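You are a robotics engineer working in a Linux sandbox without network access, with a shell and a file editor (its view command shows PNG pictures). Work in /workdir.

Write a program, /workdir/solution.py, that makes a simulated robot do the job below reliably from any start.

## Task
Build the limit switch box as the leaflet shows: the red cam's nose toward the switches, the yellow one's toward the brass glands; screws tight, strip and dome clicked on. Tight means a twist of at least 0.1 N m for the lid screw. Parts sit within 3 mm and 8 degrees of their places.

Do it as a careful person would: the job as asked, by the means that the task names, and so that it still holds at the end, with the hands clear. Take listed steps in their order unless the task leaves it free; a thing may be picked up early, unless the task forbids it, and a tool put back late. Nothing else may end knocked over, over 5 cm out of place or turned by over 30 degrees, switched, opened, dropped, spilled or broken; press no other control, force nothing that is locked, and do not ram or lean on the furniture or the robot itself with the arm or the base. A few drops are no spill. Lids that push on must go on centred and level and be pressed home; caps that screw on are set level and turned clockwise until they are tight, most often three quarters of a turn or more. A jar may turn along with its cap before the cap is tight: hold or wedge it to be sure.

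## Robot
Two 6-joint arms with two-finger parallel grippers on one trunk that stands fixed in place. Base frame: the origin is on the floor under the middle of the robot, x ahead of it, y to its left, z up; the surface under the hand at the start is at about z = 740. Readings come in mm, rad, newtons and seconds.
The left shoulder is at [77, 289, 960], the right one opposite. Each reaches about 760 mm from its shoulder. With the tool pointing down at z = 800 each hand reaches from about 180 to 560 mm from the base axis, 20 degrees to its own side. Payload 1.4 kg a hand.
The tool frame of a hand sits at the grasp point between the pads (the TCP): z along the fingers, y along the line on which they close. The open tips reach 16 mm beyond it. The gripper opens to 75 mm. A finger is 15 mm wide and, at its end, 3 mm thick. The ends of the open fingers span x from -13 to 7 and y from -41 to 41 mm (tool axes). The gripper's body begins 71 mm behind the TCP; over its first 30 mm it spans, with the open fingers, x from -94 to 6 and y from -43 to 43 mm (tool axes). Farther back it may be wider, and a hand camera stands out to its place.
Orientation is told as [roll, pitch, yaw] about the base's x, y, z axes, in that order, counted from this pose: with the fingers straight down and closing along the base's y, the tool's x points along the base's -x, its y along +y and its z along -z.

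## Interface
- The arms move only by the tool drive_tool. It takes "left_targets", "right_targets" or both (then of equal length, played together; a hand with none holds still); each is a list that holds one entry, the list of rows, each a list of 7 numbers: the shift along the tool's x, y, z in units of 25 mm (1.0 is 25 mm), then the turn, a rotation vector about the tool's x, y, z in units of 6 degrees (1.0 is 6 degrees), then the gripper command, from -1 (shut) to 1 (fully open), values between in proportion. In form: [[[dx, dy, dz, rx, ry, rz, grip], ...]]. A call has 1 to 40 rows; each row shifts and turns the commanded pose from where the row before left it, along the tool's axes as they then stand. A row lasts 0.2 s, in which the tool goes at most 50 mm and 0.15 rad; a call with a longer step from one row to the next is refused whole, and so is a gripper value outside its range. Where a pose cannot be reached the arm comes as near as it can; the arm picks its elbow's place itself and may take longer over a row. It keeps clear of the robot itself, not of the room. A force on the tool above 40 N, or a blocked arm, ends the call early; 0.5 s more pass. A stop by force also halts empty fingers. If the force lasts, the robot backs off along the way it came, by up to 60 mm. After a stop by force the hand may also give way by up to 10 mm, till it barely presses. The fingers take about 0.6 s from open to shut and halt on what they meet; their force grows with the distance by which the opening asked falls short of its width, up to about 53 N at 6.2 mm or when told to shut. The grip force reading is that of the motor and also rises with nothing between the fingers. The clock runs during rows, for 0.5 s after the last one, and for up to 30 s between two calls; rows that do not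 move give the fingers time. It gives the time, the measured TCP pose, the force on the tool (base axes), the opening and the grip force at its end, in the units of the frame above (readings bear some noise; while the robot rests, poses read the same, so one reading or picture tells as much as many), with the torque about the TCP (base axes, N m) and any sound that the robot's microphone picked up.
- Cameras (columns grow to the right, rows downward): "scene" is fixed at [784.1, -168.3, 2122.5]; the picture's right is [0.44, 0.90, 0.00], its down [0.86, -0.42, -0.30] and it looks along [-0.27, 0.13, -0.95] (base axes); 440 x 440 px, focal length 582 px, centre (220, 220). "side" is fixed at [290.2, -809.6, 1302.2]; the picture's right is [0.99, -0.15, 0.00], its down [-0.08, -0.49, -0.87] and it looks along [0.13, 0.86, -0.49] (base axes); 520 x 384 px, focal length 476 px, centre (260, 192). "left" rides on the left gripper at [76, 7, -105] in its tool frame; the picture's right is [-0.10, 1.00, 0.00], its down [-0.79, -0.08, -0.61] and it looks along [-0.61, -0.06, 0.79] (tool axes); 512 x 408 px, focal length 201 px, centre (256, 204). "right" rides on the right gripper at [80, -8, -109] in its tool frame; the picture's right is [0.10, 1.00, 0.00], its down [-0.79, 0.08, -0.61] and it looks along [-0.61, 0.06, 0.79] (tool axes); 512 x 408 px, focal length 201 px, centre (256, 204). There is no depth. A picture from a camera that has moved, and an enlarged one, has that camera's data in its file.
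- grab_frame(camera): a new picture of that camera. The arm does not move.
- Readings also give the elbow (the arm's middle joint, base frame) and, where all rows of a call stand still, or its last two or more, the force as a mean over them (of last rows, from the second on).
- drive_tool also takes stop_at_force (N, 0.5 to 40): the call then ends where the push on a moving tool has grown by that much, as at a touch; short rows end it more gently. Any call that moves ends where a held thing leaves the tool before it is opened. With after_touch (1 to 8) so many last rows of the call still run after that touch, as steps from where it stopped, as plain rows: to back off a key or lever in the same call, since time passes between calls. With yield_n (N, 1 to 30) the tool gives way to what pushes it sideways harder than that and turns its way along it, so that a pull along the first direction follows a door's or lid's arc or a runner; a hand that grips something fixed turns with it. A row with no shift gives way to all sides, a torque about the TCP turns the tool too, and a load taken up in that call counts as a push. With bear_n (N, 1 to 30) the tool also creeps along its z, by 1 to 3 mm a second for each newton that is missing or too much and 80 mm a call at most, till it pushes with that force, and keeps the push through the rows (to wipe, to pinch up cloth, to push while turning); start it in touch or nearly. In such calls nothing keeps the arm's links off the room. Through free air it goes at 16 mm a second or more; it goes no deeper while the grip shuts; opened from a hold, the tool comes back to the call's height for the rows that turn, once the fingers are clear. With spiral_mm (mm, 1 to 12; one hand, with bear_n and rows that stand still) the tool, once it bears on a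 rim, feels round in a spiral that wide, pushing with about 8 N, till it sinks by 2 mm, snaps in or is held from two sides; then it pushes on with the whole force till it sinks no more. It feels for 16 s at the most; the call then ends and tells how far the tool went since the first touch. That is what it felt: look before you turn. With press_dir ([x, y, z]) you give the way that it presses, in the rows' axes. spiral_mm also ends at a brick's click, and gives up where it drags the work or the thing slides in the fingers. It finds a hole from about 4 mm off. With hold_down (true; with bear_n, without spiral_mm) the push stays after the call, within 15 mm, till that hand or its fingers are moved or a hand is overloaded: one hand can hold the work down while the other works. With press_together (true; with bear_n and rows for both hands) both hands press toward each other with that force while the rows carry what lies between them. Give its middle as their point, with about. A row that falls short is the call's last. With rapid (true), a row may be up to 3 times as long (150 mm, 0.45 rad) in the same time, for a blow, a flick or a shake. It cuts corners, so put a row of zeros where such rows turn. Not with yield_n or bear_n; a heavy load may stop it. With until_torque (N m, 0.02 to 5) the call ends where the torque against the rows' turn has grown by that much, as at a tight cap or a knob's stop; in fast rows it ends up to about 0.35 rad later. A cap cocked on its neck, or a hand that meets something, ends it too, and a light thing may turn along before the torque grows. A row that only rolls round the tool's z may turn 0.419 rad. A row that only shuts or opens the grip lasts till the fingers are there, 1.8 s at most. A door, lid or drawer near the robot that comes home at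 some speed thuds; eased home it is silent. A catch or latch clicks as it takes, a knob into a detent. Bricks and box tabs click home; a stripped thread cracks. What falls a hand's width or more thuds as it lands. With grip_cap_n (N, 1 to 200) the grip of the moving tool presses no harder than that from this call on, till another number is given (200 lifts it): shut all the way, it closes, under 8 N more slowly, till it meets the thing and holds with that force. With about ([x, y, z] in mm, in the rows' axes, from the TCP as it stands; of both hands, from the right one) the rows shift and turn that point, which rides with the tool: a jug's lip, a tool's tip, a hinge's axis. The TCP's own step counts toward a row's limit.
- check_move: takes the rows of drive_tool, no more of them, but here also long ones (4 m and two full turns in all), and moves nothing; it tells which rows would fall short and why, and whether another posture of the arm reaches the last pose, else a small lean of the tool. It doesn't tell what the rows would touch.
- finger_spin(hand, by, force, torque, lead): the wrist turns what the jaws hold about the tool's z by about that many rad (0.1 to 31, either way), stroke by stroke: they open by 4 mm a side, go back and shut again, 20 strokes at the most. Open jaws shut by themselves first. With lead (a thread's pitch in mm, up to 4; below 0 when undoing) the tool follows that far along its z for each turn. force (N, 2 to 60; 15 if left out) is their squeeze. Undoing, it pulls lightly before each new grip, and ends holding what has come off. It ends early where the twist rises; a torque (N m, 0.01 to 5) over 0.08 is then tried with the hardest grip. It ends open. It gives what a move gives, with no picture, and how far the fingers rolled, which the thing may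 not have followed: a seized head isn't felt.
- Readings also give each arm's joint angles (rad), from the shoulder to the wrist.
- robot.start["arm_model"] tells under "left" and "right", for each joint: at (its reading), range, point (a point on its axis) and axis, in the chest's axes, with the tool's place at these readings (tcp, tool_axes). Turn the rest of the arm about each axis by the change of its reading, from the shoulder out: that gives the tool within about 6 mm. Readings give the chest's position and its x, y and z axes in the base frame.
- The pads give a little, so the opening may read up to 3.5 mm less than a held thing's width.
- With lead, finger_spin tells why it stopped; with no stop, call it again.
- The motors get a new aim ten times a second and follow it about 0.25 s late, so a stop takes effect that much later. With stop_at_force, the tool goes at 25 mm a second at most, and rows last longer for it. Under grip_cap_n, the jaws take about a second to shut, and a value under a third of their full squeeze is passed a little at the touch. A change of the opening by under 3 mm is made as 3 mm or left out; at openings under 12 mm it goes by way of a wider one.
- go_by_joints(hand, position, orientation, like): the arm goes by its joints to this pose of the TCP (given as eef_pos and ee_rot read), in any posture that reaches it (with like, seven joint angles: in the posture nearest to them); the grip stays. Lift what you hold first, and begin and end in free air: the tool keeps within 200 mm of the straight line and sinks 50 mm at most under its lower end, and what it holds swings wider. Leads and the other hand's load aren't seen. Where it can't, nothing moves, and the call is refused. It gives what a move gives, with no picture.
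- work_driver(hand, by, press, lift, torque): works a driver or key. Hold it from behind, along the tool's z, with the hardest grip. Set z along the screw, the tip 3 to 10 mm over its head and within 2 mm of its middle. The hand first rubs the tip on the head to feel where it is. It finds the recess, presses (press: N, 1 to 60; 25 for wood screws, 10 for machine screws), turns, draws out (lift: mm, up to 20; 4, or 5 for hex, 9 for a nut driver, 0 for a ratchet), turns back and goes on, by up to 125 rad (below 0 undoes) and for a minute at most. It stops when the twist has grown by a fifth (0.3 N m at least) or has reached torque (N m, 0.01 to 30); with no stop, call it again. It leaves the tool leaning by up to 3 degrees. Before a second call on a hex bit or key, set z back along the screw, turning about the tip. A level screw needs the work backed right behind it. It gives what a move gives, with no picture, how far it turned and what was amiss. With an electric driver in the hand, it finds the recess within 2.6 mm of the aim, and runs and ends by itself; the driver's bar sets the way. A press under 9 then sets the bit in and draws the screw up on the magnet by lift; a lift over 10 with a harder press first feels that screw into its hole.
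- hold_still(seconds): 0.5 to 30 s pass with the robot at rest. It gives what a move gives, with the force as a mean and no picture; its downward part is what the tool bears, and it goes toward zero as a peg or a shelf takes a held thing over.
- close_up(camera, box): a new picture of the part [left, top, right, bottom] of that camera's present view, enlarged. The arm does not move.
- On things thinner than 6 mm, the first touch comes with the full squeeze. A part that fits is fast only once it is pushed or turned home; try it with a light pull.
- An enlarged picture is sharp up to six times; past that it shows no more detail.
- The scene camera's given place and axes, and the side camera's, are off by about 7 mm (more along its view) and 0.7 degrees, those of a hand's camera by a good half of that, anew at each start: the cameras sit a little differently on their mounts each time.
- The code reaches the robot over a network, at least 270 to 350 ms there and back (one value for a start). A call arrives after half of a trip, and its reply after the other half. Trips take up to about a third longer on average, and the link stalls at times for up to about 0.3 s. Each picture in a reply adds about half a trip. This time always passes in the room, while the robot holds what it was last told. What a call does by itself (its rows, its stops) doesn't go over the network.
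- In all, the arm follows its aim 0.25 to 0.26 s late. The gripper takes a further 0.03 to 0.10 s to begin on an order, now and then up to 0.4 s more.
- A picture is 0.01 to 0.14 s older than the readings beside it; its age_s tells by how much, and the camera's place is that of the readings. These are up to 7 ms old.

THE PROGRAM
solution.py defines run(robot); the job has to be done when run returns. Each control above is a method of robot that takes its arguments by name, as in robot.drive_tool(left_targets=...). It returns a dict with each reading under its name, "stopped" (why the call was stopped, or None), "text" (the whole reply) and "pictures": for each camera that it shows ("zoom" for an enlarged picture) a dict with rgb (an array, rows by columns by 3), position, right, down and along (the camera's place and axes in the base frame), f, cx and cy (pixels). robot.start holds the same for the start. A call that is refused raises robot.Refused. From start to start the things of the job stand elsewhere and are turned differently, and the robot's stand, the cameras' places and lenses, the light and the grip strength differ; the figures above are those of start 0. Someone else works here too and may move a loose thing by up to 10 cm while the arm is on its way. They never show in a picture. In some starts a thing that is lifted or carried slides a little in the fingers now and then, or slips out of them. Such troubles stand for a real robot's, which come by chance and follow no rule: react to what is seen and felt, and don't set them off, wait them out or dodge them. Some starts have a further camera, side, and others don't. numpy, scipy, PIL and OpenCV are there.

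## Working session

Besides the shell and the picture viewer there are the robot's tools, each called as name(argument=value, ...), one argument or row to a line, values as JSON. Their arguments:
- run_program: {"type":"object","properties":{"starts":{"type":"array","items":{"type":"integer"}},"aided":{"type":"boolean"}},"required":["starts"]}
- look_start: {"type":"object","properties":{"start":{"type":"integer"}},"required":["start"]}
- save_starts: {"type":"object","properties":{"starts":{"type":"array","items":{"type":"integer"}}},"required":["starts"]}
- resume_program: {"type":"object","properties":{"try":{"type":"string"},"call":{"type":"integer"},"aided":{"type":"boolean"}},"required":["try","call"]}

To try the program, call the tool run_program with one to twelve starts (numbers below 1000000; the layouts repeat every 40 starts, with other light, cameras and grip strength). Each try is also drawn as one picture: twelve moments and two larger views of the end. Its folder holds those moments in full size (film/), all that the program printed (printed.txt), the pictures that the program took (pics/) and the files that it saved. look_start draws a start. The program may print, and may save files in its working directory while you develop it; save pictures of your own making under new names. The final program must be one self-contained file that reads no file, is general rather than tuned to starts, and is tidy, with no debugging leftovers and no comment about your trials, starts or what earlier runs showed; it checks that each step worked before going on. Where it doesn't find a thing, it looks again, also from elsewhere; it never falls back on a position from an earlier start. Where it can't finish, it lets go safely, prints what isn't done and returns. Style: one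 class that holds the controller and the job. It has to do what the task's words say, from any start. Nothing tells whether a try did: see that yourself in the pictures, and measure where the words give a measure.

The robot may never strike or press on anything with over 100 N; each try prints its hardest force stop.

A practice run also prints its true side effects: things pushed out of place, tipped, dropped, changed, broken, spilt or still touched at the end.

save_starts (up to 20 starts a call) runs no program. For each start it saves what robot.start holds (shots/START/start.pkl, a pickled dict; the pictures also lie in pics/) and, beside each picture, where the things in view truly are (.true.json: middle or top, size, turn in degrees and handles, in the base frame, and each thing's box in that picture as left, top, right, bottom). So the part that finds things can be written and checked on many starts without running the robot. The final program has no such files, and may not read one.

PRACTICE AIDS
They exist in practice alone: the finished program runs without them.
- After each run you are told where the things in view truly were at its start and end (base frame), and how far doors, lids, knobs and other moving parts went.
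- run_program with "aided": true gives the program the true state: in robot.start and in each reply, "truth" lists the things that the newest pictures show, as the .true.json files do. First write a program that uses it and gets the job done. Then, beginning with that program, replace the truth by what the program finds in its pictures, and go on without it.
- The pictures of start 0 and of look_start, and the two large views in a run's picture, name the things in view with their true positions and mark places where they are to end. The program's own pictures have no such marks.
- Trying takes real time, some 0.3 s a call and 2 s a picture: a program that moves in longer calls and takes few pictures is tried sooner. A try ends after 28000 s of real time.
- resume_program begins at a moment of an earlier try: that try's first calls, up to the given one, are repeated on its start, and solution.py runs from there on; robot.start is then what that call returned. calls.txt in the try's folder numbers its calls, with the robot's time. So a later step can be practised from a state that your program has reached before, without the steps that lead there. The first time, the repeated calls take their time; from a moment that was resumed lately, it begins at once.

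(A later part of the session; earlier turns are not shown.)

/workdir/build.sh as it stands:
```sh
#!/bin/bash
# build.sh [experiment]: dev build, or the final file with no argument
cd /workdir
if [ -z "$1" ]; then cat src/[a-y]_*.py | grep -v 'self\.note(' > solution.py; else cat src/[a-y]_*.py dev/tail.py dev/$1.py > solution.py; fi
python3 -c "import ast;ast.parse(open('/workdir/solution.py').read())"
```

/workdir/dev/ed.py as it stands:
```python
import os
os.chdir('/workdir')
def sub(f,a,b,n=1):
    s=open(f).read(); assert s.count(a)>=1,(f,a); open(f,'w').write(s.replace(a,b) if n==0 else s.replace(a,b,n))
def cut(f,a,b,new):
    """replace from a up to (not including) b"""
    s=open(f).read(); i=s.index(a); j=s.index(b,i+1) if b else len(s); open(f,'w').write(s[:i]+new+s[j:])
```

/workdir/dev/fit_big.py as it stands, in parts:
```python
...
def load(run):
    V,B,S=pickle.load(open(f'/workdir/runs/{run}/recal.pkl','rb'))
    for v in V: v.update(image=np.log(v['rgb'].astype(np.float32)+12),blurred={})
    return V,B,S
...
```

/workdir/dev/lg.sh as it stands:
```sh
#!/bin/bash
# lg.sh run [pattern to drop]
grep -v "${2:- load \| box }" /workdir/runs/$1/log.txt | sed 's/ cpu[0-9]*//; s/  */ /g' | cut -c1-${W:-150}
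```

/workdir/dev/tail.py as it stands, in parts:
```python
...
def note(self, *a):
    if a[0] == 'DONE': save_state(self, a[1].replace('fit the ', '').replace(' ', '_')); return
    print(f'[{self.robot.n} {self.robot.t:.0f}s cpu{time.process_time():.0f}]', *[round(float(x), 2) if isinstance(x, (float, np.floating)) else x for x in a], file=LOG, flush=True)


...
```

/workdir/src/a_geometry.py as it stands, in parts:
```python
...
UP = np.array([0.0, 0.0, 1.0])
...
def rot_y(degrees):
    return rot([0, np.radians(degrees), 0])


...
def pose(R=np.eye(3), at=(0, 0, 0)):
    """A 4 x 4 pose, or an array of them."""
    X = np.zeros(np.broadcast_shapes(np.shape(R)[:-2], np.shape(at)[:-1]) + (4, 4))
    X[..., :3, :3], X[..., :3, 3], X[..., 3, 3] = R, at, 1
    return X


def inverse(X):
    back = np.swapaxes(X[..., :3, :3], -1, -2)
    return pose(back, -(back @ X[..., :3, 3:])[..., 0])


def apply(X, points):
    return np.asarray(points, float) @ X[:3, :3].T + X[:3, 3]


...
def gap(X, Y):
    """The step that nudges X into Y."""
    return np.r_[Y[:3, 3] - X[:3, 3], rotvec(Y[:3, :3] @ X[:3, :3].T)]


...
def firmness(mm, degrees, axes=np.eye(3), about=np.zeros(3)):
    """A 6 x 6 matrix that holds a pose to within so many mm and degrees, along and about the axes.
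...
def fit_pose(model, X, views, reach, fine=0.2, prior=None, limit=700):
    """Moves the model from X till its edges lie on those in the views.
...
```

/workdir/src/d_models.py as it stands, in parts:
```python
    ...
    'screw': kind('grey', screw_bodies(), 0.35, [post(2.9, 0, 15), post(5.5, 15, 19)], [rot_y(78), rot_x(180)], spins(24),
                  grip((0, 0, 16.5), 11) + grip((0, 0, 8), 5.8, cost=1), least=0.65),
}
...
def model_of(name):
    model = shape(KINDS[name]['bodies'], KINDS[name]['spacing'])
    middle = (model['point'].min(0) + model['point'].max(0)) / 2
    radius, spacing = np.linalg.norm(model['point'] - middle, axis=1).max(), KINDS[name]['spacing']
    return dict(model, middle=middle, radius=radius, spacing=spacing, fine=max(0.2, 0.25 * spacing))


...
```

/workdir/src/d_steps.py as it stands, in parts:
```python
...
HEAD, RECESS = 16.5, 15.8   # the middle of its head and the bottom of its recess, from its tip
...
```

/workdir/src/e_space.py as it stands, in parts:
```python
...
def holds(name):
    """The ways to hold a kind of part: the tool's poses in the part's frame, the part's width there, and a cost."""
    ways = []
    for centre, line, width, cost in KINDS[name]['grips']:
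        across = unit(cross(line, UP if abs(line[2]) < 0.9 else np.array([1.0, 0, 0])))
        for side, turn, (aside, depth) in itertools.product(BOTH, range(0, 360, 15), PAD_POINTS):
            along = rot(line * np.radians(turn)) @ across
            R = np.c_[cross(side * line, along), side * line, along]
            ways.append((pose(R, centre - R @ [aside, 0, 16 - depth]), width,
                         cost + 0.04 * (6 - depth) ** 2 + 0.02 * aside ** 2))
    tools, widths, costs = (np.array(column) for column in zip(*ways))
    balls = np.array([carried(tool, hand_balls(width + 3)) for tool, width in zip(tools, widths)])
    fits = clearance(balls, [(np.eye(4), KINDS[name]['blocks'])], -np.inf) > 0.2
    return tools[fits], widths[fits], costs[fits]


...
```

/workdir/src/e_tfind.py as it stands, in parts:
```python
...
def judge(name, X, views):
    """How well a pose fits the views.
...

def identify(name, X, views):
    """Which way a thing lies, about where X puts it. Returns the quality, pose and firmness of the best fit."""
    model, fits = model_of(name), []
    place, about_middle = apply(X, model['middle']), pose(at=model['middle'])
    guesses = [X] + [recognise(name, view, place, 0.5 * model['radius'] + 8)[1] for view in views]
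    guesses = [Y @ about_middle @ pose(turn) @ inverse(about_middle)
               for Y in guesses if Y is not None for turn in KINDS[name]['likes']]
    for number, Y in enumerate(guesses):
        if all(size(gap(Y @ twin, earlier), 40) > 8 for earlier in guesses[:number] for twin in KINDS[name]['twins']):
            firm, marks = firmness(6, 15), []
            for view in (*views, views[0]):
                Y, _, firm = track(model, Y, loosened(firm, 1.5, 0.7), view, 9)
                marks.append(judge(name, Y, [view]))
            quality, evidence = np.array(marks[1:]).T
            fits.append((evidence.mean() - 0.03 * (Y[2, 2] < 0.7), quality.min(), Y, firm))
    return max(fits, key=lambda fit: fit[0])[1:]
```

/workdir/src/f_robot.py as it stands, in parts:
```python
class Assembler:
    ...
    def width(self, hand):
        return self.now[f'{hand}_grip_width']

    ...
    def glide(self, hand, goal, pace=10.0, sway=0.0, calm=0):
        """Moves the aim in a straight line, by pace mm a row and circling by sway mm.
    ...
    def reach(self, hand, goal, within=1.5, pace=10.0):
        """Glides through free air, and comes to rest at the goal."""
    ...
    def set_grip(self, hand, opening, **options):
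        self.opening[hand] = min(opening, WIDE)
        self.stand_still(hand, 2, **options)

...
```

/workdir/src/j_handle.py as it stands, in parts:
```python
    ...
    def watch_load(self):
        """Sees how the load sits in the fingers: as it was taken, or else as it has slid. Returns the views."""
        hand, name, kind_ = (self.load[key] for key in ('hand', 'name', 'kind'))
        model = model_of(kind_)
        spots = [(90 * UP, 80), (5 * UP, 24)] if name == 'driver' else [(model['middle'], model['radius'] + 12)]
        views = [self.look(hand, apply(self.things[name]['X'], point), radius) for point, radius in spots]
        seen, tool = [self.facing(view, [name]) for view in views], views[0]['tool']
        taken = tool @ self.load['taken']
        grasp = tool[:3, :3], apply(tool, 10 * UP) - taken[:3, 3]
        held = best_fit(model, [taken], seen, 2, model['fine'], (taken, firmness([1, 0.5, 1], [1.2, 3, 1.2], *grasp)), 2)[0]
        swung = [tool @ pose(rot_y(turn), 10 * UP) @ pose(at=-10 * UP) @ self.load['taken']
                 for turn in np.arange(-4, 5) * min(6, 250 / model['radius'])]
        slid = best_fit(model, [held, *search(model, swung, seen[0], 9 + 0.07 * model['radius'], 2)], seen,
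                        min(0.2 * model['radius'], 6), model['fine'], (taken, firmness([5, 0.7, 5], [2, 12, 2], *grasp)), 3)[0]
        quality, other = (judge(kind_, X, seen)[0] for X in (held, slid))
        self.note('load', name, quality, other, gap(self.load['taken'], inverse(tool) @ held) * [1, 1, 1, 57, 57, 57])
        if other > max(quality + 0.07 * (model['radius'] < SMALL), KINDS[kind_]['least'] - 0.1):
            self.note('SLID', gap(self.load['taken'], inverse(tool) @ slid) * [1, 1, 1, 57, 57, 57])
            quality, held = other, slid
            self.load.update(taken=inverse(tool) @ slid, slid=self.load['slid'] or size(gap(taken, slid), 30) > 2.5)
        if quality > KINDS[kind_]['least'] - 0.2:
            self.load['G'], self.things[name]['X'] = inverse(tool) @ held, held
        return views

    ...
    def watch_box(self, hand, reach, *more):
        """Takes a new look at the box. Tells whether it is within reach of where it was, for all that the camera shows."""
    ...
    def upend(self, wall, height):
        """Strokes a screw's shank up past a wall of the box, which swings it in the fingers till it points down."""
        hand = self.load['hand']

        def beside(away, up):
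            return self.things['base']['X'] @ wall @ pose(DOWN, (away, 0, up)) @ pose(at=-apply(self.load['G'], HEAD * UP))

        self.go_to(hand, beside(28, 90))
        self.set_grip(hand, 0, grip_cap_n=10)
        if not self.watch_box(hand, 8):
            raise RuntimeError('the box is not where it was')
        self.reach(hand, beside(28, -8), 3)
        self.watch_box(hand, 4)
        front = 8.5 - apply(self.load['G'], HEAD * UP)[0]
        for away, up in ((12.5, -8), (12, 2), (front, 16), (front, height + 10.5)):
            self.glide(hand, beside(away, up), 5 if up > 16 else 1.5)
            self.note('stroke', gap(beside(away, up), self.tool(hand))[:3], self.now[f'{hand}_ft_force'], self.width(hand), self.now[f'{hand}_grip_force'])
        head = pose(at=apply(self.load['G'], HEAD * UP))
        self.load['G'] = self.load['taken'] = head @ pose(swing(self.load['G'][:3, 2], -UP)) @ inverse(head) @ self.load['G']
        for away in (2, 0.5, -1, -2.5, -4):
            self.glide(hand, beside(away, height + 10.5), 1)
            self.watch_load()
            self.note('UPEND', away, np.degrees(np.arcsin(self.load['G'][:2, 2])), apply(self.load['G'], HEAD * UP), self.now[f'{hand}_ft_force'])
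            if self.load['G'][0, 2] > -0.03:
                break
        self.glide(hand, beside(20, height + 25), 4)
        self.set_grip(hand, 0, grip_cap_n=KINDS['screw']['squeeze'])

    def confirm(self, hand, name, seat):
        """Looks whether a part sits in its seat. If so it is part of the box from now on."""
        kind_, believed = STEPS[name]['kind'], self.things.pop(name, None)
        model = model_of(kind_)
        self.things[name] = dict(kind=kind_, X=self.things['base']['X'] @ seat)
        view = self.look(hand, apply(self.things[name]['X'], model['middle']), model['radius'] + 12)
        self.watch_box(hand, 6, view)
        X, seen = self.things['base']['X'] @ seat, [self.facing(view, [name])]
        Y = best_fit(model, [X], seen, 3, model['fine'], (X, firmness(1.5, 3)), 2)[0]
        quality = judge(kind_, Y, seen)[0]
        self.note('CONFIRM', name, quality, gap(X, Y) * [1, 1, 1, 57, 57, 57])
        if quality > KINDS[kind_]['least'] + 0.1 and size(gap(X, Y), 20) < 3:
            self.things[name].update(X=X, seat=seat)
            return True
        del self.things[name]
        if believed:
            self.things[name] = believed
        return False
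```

View /tmp/v.png

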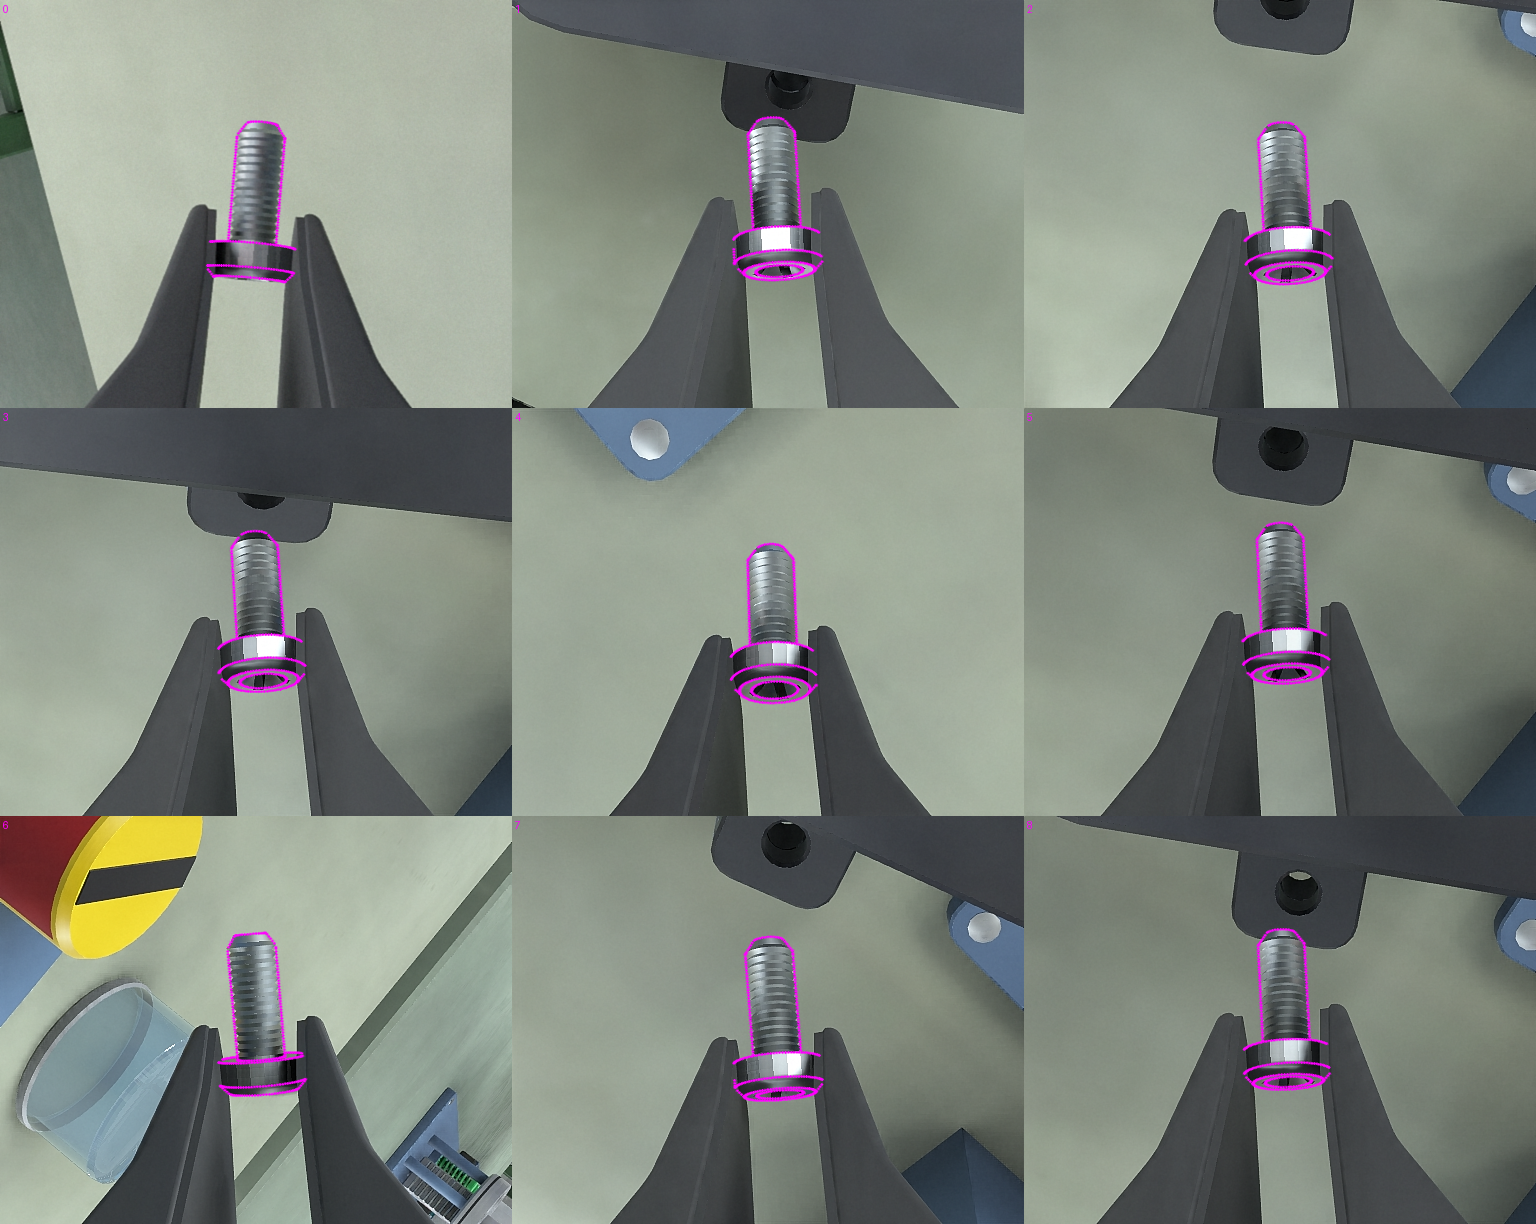

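```bash
cd /workdir/dev; export OMP_NUM_THREADS=1 OPENBLAS_NUM_THREADS=1; python3 - <<'E'
from ed import *
sub('src/e_tfind.py',"def identify(",'''def swung_screw(G, view):
    """A screw's pose G in the fingers, swung about its head till it fits the view."""
    model, tool, head = model_of('screw'), view['tool'], pose(at=apply(G, HEAD * UP))

    def swung(turn):
        return head @ pose(rot_y(turn)) @ inverse(head) @ G

    def fit(X):
        X = fit_pose(model, X, [view], 2, model['fine'], (X, firmness([1, 0.5, 1], [2, 4, 2], tool[:3, :3], HEAD * X[:3, 2])))[0]
        turn = np.degrees(gap(G, inverse(tool) @ X)[4])
        return sum(judge('screw', X, [view])) - min(0.01 * abs(turn), 0.1), turn

    return swung(max(fit(tool @ swung(turn)) for turn in range(-119, 120, 7))[1])


def identify(''')
f='src/j_handle.py'
sub(f,"        taken = tool @ self.load['taken']\n","""        if kind_ == 'screw':
            self.load['taken'] = swung_screw(self.load['taken'], seen[0])
        taken = tool @ self.load['taken']
""")
cut(f,"        self.set_grip(hand, 0, grip_cap_n=10)","    def confirm(",'''        if not self.watch_box(hand, 8):
            raise RuntimeError('the box is not where it was')
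        self.reach(hand, beside(28, -8), 3)
        self.watch_box(hand, 4)
        for away, up in ((12.5, -8), (11, 3), (3, 13)):
            self.glide(hand, beside(away, up), 2)
            self.note('stroke', gap(beside(away, up), self.tool(hand))[:3], self.now[f'{hand}_ft_force'], self.width(hand), self.now[f'{hand}_grip_force'])
        for away in (0, -3, -6, -9):
            self.glide(hand, beside(away + 2, height - 3), 4)
            self.glide(hand, beside(away, height + 14), 2, 1)
            self.note('stroke', gap(beside(away, height + 14), self.tool(hand))[:3], self.now[f'{hand}_ft_force'], self.width(hand), self.now[f'{hand}_grip_force'])
            self.glide(hand, beside(22, height + 6), 5)
            self.watch_load()
            self.note('UPEND', away, np.degrees(np.arcsin(self.load['G'][:2, 2])), apply(self.load['G'], HEAD * UP), self.now[f'{hand}_ft_force'])
            if self.load['G'][0, 2] > -0.12:
                break
            self.glide(hand, beside(16, height - 6), 4)
        self.set_grip(hand, 0, grip_cap_n=30)
        self.glide(hand, beside(25, 100))
        self.note('firm', self.width(hand), self.now[f'{hand}_grip_force'])

''')
sub('src/d_models.py',"5.8, cost=1), least=0.65)","5.8, cost=1), squeeze=12, least=0.65)")
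sub('src/e_space.py',"cost + 0.04 * (6 - depth) ** 2","cost + 0.07 * (6 - depth) ** 2")
E
cd ..; ./build.sh res
```

```text
(no output)
```

resume_program(
  try="031_start22",
  call=486,
)

```text
start 22: the program ran to its end; ended at 2062 s after 514 calls; force stops 0; side effects: none; picture: runs/033_start22/film.png
truly, at the start (base frame, mm): switch box base middle [476.0, 29.0, 796.0], turned -87.0 degrees; micro switch middle [348.0, 231.0, 753.0], turned -110.0 degrees; micro switch middle [296.0, 193.0, 753.0], turned -85.0 degrees; switch spacer middle [311.0, 150.0, 751.0], turned 116.0 degrees; red cam middle [206.0, 78.0, 748.0], turned -37.0 degrees; yellow cam middle [407.0, 198.0, 756.0], turned 141.0 degrees; switch box lid middle [487.0, -291.0, 777.0], turned -85.0 degrees; beacon drum middle [383.0, -362.0, 760.0], turned -52.0 degrees; terminal strip middle [380.0, -98.0, 748.0], turned 134.0 degrees; lid screw middle [578.0, -377.0, 744.0], turned -88.0 degrees; clear dome middle [360.0, -470.0, 755.0], turned -36.0 degrees; electric cross screwdriver middle [484.0, 210.0, 899.0], turned -85.0 degrees; way bar (green end pushed in: it drives in; red: o middle [479.0, 210.0, 848.0], slid to 5.0 (shut -5.0, open 5.0); electric cross screwdriver shaft middle [485.0, 210.0, 795.0], turned to 0.0 degrees (shut 0.0, open 360.0); leaflet middle [697.0, -122.0, 873.0], turned -85.0 degrees
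truly, at the end (base frame, mm): switch box base middle [355.0, 27.0, 796.0], turned -155.0 degrees; micro switch middle [353.0, 171.0, 753.0], turned -80.0 degrees; switch box lid middle [356.0, 25.0, 816.0], turned -155.0 degrees; beacon drum middle [383.0, -362.0, 760.0], turned -52.0 degrees; lid screw middle [578.0, -377.0, 744.0], turned -88.0 degrees; lid screw middle [376.0, -52.0, 744.0], turned -116.0 degrees; clear dome middle [360.0, -470.0, 755.0], turned -36.0 degrees
truly, parts that move: way bar (green end pushed in: it drives in; red: o slides from -5 (shut) to 5 (open) mm: 5 at the start, 5 to 5 on the way, 5 at the end; electric cross screwdriver shaft turns from 0 (shut) to 360 (open) degrees: 0 at the start, 0 to 0 on the way, 0 at the end
Mishap: the first screw sits badly in the fingers
Mishap: the first screw sits badly in the fingers
Mishap: the first screw sits badly in the fingers
Mishap: the first screw sits badly in the fingers
Mishap: the first screw sits badly in the fingers
Mishap: the first screw did not go down
Mishap: the first screw sits badly in the fingers
Stopped, as it went wrong 7 times. Not done: fit the first screw; fit the second screw; tighten the first screw; tighten the second screw; put the driver back; fit the drum; fit the dome
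```

```bash
cd /workdir; W=110 dev/lg.sh 033_start22 ' box \|lower\|sag\|grip_cap\|watch\| load ' | head -90
```

```text
[0 0s] PLAN first screw right 6.62 True 11.0 3.0
[10 988s] grip first screw 10.0 11.0 11.0 [-1.61 0.47 -1.86]
[30 1026s] inspect first screw 0.93 [ 367.09 -309.87 751.26] 139.61 78.68
[30 1026s] PLAN first screw right 2.66 False 11.0 75.0
[39 1046s] grip first screw 9.8 11.0 27.3 [-1.53 0.11 -2.13]
[48 1069s] stroke [-0.42 -0.01 -0.43] [0.3, -0.2, -0.2] 9.8 27.6
[49 1071s] stroke [-1.19 -1.07 -5.52] [0.7, -1.3, -0.5] 9.8 26.9
[50 1074s] stroke [ 0.31 -6.41 -10.03] [0.0, -1.0, -1.3] 9.8 27.3
[52 1080s] stroke [ 2.08 -6.2 -5.06] [0.6, -1.6, -0.5] 9.8 27.0
[54 1082s] UPEND 0 [-27.22 -1.2 ] [ 0.45 -0.05 13.6 ] [0.0, 0.8, -0.2]
[57 1090s] stroke [ 2.8 -7.41 -6.09] [1.2, -1.6, 0.7] 9.8 27.1
[59 1092s] UPEND -3 [-21.96 -1.35] [ 0.44 -0.05 13.59] [0.0, 0.2, 0.7]
[62 1100s] stroke [ 3.24 -7.9 -7.58] [1.8, -0.8, -0.3] 9.8 27.1
[64 1102s] UPEND -6 [-13.59 -1.48] [ 0.34 -0.07 13.62] [0.9, -0.2, 0.2]
[67 1110s] stroke [ 3.8 -9.43 -6.37] [2.9, -1.3, -0.6] 9.8 27.5
[69 1112s] UPEND -9 [-9.73 -1.48] [ 0.4 -0.09 13.48] [0.7, 0.4, -0.2]
[72 1118s] firm 9.8 26.9
[72 1118s] MISHAP the first screw sits badly in the fingers
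[93 1158s] inspect first screw 0.85 [373.43 -39.01 744.43] 18.13 79.4
[93 1158s] PLAN first screw right 2.98 False 11.0 75.0
[102 1179s] grip first screw 9.6 11.0 29.4 [-0.1 -0.12 -0.28]
[110 1196s] stroke [ 0.91 -0.74 1.21] [-1.0, -1.2, 0.4] 9.6 28.9
[111 1198s] stroke [-0.87 -1.79 -2.17] [0.2, 0.1, -1.0] 9.6 28.5
[112 1200s] stroke [ 1.39 -7.72 -10. ] [0.5, -0.7, -3.2] 9.6 28.9
[114 1207s] stroke [ 2.06 -7.61 -3.57] [1.6, 0.3, 0.0] 9.6 29.1
[116 1209s] UPEND 0 [-31.8 -0.07] [-0.64 -0.01 14.26] [0.0, 0.8, 0.2]
[119 1216s] stroke [ 2.71 -9.34 -4.93] [1.3, -0.5, -0.3] 9.6 29.0
[121 1219s] UPEND -3 [-28.61 -0.04] [-0.59 0. 14.17] [-0.1, 0.4, 0.0]
[124 1226s] stroke [ 3.93 -10.33 -4.78] [2.3, -0.7, -0.7] 9.6 28.5
[126 1229s] UPEND -6 [-22.64 -0.1 ] [-0.64 -0.01 14.2 ] [0.6, 0.9, -0.1]
[129 1236s] stroke [ 4.1 -10.75 -5.16] [2.0, -1.7, -1.1] 9.6 28.9
[131 1239s] UPEND -9 [-13.44 -0.39] [-0.66 0.01 14.15] [-0.3, 0.9, 0.1]
[134 1245s] firm 9.6 29.0
[134 1245s] MISHAP the first screw sits badly in the fingers
[154 1285s] inspect first screw 0.87 [ 409.63 -335.42 751.1 ] 13.22 79.17
[154 1285s] PLAN first screw right 2.78 False 11.0 75.0
[163 1305s] grip first screw 9.6 11.0 28.9 [-0.26 -1.24 -0.76]
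[172 1327s] stroke [0.03 0.2 0.18] [-0.2, -1.5, -1.5] 9.6 28.7
[173 1329s] stroke [-2.25 -1.35 -4.11] [0.2, 0.4, -0.3] 9.6 29.3
[174 1332s] stroke [ -0.76 -6.2 -10.92] [0.8, -1.8, -2.6] 9.6 28.5
[176 1338s] stroke [ 1.92 -8.08 -5.97] [1.5, -1.2, -0.7] 9.6 29.2
[178 1340s] UPEND 0 [-34.01 -0.08] [-1.84 0.01 13.36] [1.1, 1.5, -0.2]
[181 1348s] stroke [ 3.83 -9.73 -6.1 ] [0.9, -1.7, -0.6] 9.6 28.3
[183 1350s] UPEND -3 [-33.65 -0.05] [-1.83 0.02 13.32] [1.4, 1.4, -0.6]
[186 1358s] stroke [ 5.36 -11.88 -6.39] [2.0, -1.4, -0.8] 9.6 28.5
[188 1360s] UPEND -6 [-33.17 0.01] [-1.82 0.01 13.29] [0.6, 0.8, 0.2]
[191 1368s] stroke [ 5.82 -11.83 -5.51] [1.3, -2.6, -0.4] 9.6 28.8
[193 1370s] UPEND -9 [-20.41 -0.31] [-1.79 0.02 13.19] [-0.1, 0.8, -0.2]
[196 1376s] firm 9.6 28.6
[196 1376s] MISHAP the first screw sits badly in the fingers
[217 1417s] inspect first screw 0.99 [ 351.43 -306.07 752.09] -139.87 78.33
[217 1417s] PLAN first screw right 6.31 True 11.0 3.0
[226 1442s] grip first screw 10.0 11.0 15.5 [-1.48 0.32 -0.84]
[247 1481s] inspect first screw 0.91 [ 350.86 -310.42 751.67] 118.53 78.76
[247 1481s] PLAN first screw right 2.55 False 11.0 75.0
[256 1503s] grip first screw 9.6 11.0 26.4 [-0.86 -0.25 -0.88]
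[265 1523s] stroke [-0.03 -0.51 -0.12] [-0.4, -0.3, 0.3] 9.6 27.3
[266 1525s] stroke [-0.9 -2.13 -4.5 ] [0.6, 0.2, -0.1] 9.6 27.6
[267 1527s] stroke [ 0.92 -6.76 -10.61] [0.6, 0.6, -1.9] 9.6 27.7
[269 1534s] stroke [ 2.78 -7.55 -5.93] [1.7, -0.7, 0.0] 9.6 27.4
[271 1536s] UPEND 0 [-31.42 -0.36] [-0.16 -0.05 12.9 ] [0.4, 0.0, -0.1]
[274 1543s] stroke [ 3.25 -9.06 -5.97] [0.0, -1.2, -0.4] 9.6 26.8
[276 1546s] UPEND -3 [-26.91 -0.41] [-0.15 -0.06 12.83] [-0.1, 0.7, -0.1]
[279 1554s] stroke [ 3.29 -9.52 -7.1 ] [0.9, -1.6, 0.2] 9.6 26.7
[281 1556s] UPEND -6 [-18.02 -0.52] [-0.19 -0.04 12.81] [-0.2, -0.2, 0.3]
[284 1564s] stroke [ 5.14 -11.09 -6.28] [1.2, -0.9, -0.7] 9.8 27.2
[286 1566s] UPEND -9 [-15.94 -0.47] [-0.17 -0.05 12.77] [0.9, 0.7, -0.3]
[289 1572s] firm 9.8 27.2
[289 1572s] MISHAP the first screw sits badly in the fingers
[310 1612s] inspect first screw 0.95 [ 369.04 -309.68 750.2 ] -59.69 78.62
[310 1612s] PLAN first screw right 2.55 False 11.0 90.0
[319 1634s] grip first screw 9.6 11.0 26.8 [ 0.72 -0.41 -0.08]
[328 1654s] stroke [0.75 0.27 0.72] [-0.3, -0.7, -0.1] 9.6 27.4
[329 1656s] stroke [-1.5 -1.21 -5.88] [0.3, 0.0, -1.1] 9.6 26.6
[330 1659s] stroke [ 0.59 -7.48 -13.3 ] [0.8, -0.2, -3.2] 9.6 27.2
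[332 1665s] stroke [ 3.3 -7.92 -4.36] [1.9, -1.1, -0.2] 9.6 27.1
[334 1667s] UPEND 0 [-34.93 -0.61] [ 2.8 0.03 12.41] [1.5, 0.5, -0.6]
[337 1675s] stroke [ 4.38 -10.04 -6.57] [0.8, -0.9, -1.1] 9.6 26.7
[339 1677s] UPEND -3 [-34.22 -0.76] [ 2.8 0.02 12.41] [-0.4, 1.3, -0.8]
[342 1685s] stroke [ 5.78 -12.3 -6.15] [0.1, -1.5, -0.1] 9.6 27.1
[344 1687s] UPEND -6 [-33.62 -0.69] [ 2.76 0.02 12.46] [0.3, 1.5, 0.1]
[347 1695s] stroke [ 6.15 -11.91 -6.34] [0.7, -1.7, -0.6] 9.6 26.9
[349 1697s] UPEND -9 [-20.59 -0.71] [ 2.7 -0.03 12.42] [0.7, 0.5, -0.3]
[352 1703s] firm 9.6 27.2
[352 1703s] MISHAP the first screw sits badly in the fingers
[372 1745s] inspect first screw 0.92 [ 351.33 -314.26 752.83] 102.51 77.83
[372 1745s] PLAN first screw left 5.62 False 11.0 30.0
[385 1786s] grip first screw 9.6 11.0 27.9 [-0.61 -0.03 -1.54]
[391 1796s] OFFSET [-5.09 4.98 54.86 -0.83 0.6 1.47] [0.5, -1.2, 0.2]
[395 1804s] OFFSET [-1.22 -0.29 35.99 0.44 -1. -0.09] [-0.1, 0.4, 0.0]
```

```bash
cd /workdir; wc -l src/*.py; cat build.sh; ls dev
```

```text
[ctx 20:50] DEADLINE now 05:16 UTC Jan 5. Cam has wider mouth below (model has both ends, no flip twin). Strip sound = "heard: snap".
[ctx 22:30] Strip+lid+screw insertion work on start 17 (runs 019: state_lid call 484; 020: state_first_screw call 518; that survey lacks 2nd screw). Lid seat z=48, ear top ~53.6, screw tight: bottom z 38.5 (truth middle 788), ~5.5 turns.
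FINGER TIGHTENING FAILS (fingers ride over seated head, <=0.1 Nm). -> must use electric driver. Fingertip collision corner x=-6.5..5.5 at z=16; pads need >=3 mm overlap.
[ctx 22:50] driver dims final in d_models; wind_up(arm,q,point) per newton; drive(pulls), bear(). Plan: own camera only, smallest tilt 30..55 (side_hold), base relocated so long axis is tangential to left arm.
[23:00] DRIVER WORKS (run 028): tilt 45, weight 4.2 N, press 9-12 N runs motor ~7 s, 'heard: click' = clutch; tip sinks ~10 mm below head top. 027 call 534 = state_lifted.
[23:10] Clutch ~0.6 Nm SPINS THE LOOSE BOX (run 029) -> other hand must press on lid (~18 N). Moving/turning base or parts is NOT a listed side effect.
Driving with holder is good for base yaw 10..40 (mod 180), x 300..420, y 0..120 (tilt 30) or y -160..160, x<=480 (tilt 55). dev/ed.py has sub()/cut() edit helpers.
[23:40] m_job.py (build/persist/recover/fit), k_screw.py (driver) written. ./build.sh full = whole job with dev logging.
   384 src/a_geometry.py
   143 src/b_arm.py
   125 src/c_search.py
   211 src/d_models.py
    31 src/d_steps.py
   152 src/e_space.py
   151 src/e_tfind.py
   203 src/f_robot.py
   114 src/g_sight.py
   133 src/h_survey.py
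   157 src/i_plan.py
   254 src/j_handle.py
    99 src/k_screw.py
   124 src/m_job.py
  2281 total
#!/bin/bash
# build.sh [experiment]: dev build, or the final file with no argument
cd /workdir
if [ -z "$1" ]; then cat src/[a-y]_*.py | grep -v 'self\.note(' > solution.py; else cat src/[a-y]_*.py dev/tail.py dev/$1.py > solution.py; fi
python3 -c "import ast;ast.parse(open('/workdir/solution.py').read())"
P_beacon drum.pkl
P_cam.pkl
P_clear dome.pkl
P_lid screw.pkl
P_micro switch.pkl
P_switch box lid.pkl
P_switch spacer.pkl
P_terminal strip.pkl
X_beacon drum.pkl
X_cam.pkl
X_clear dome.pkl
X_lid screw.pkl
X_micro switch.pkl
X_switch box lid.pkl
X_switch spacer.pkl
X_terminal strip.pkl
__pycache__
base_P.pkl
base_P2.pkl
base_P3.pkl
base_P4.pkl
cal.py
cams.pkl
ed.py
exp1.py
exp2.py
exp3.py
exp4.py
exp5.py
exp6.py
fake.py
finger_P.pkl
fit_base.py
fit_base2.py
fit_big.py
fit_cam.py
fit_cam2.py
fit_dome.py
fit_driver.py
fit_finger.py
fit_parts.py
fit_screw.py
fit_sp.py
fit_strip.py
fit_tip.py
full.py
kin.pkl
kin1.py
kin2.py
kin3.py
kin4.py
kin5.pkl
kin5.py
lg.sh
lib.py
lib2.py
pm.py
pm0.py
res.py
resume.txt
t_cal.py
t_drv.py
t_find.py
t_fr.py
t_fr2.py
t_fr3.py
t_leaf.py
t_plan.py
t_screw.py
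t_screw2.py
t_screw3.py
t_seat.py
t_site.py
t_turn.py
t_v.py
tail.py
viz.py
```

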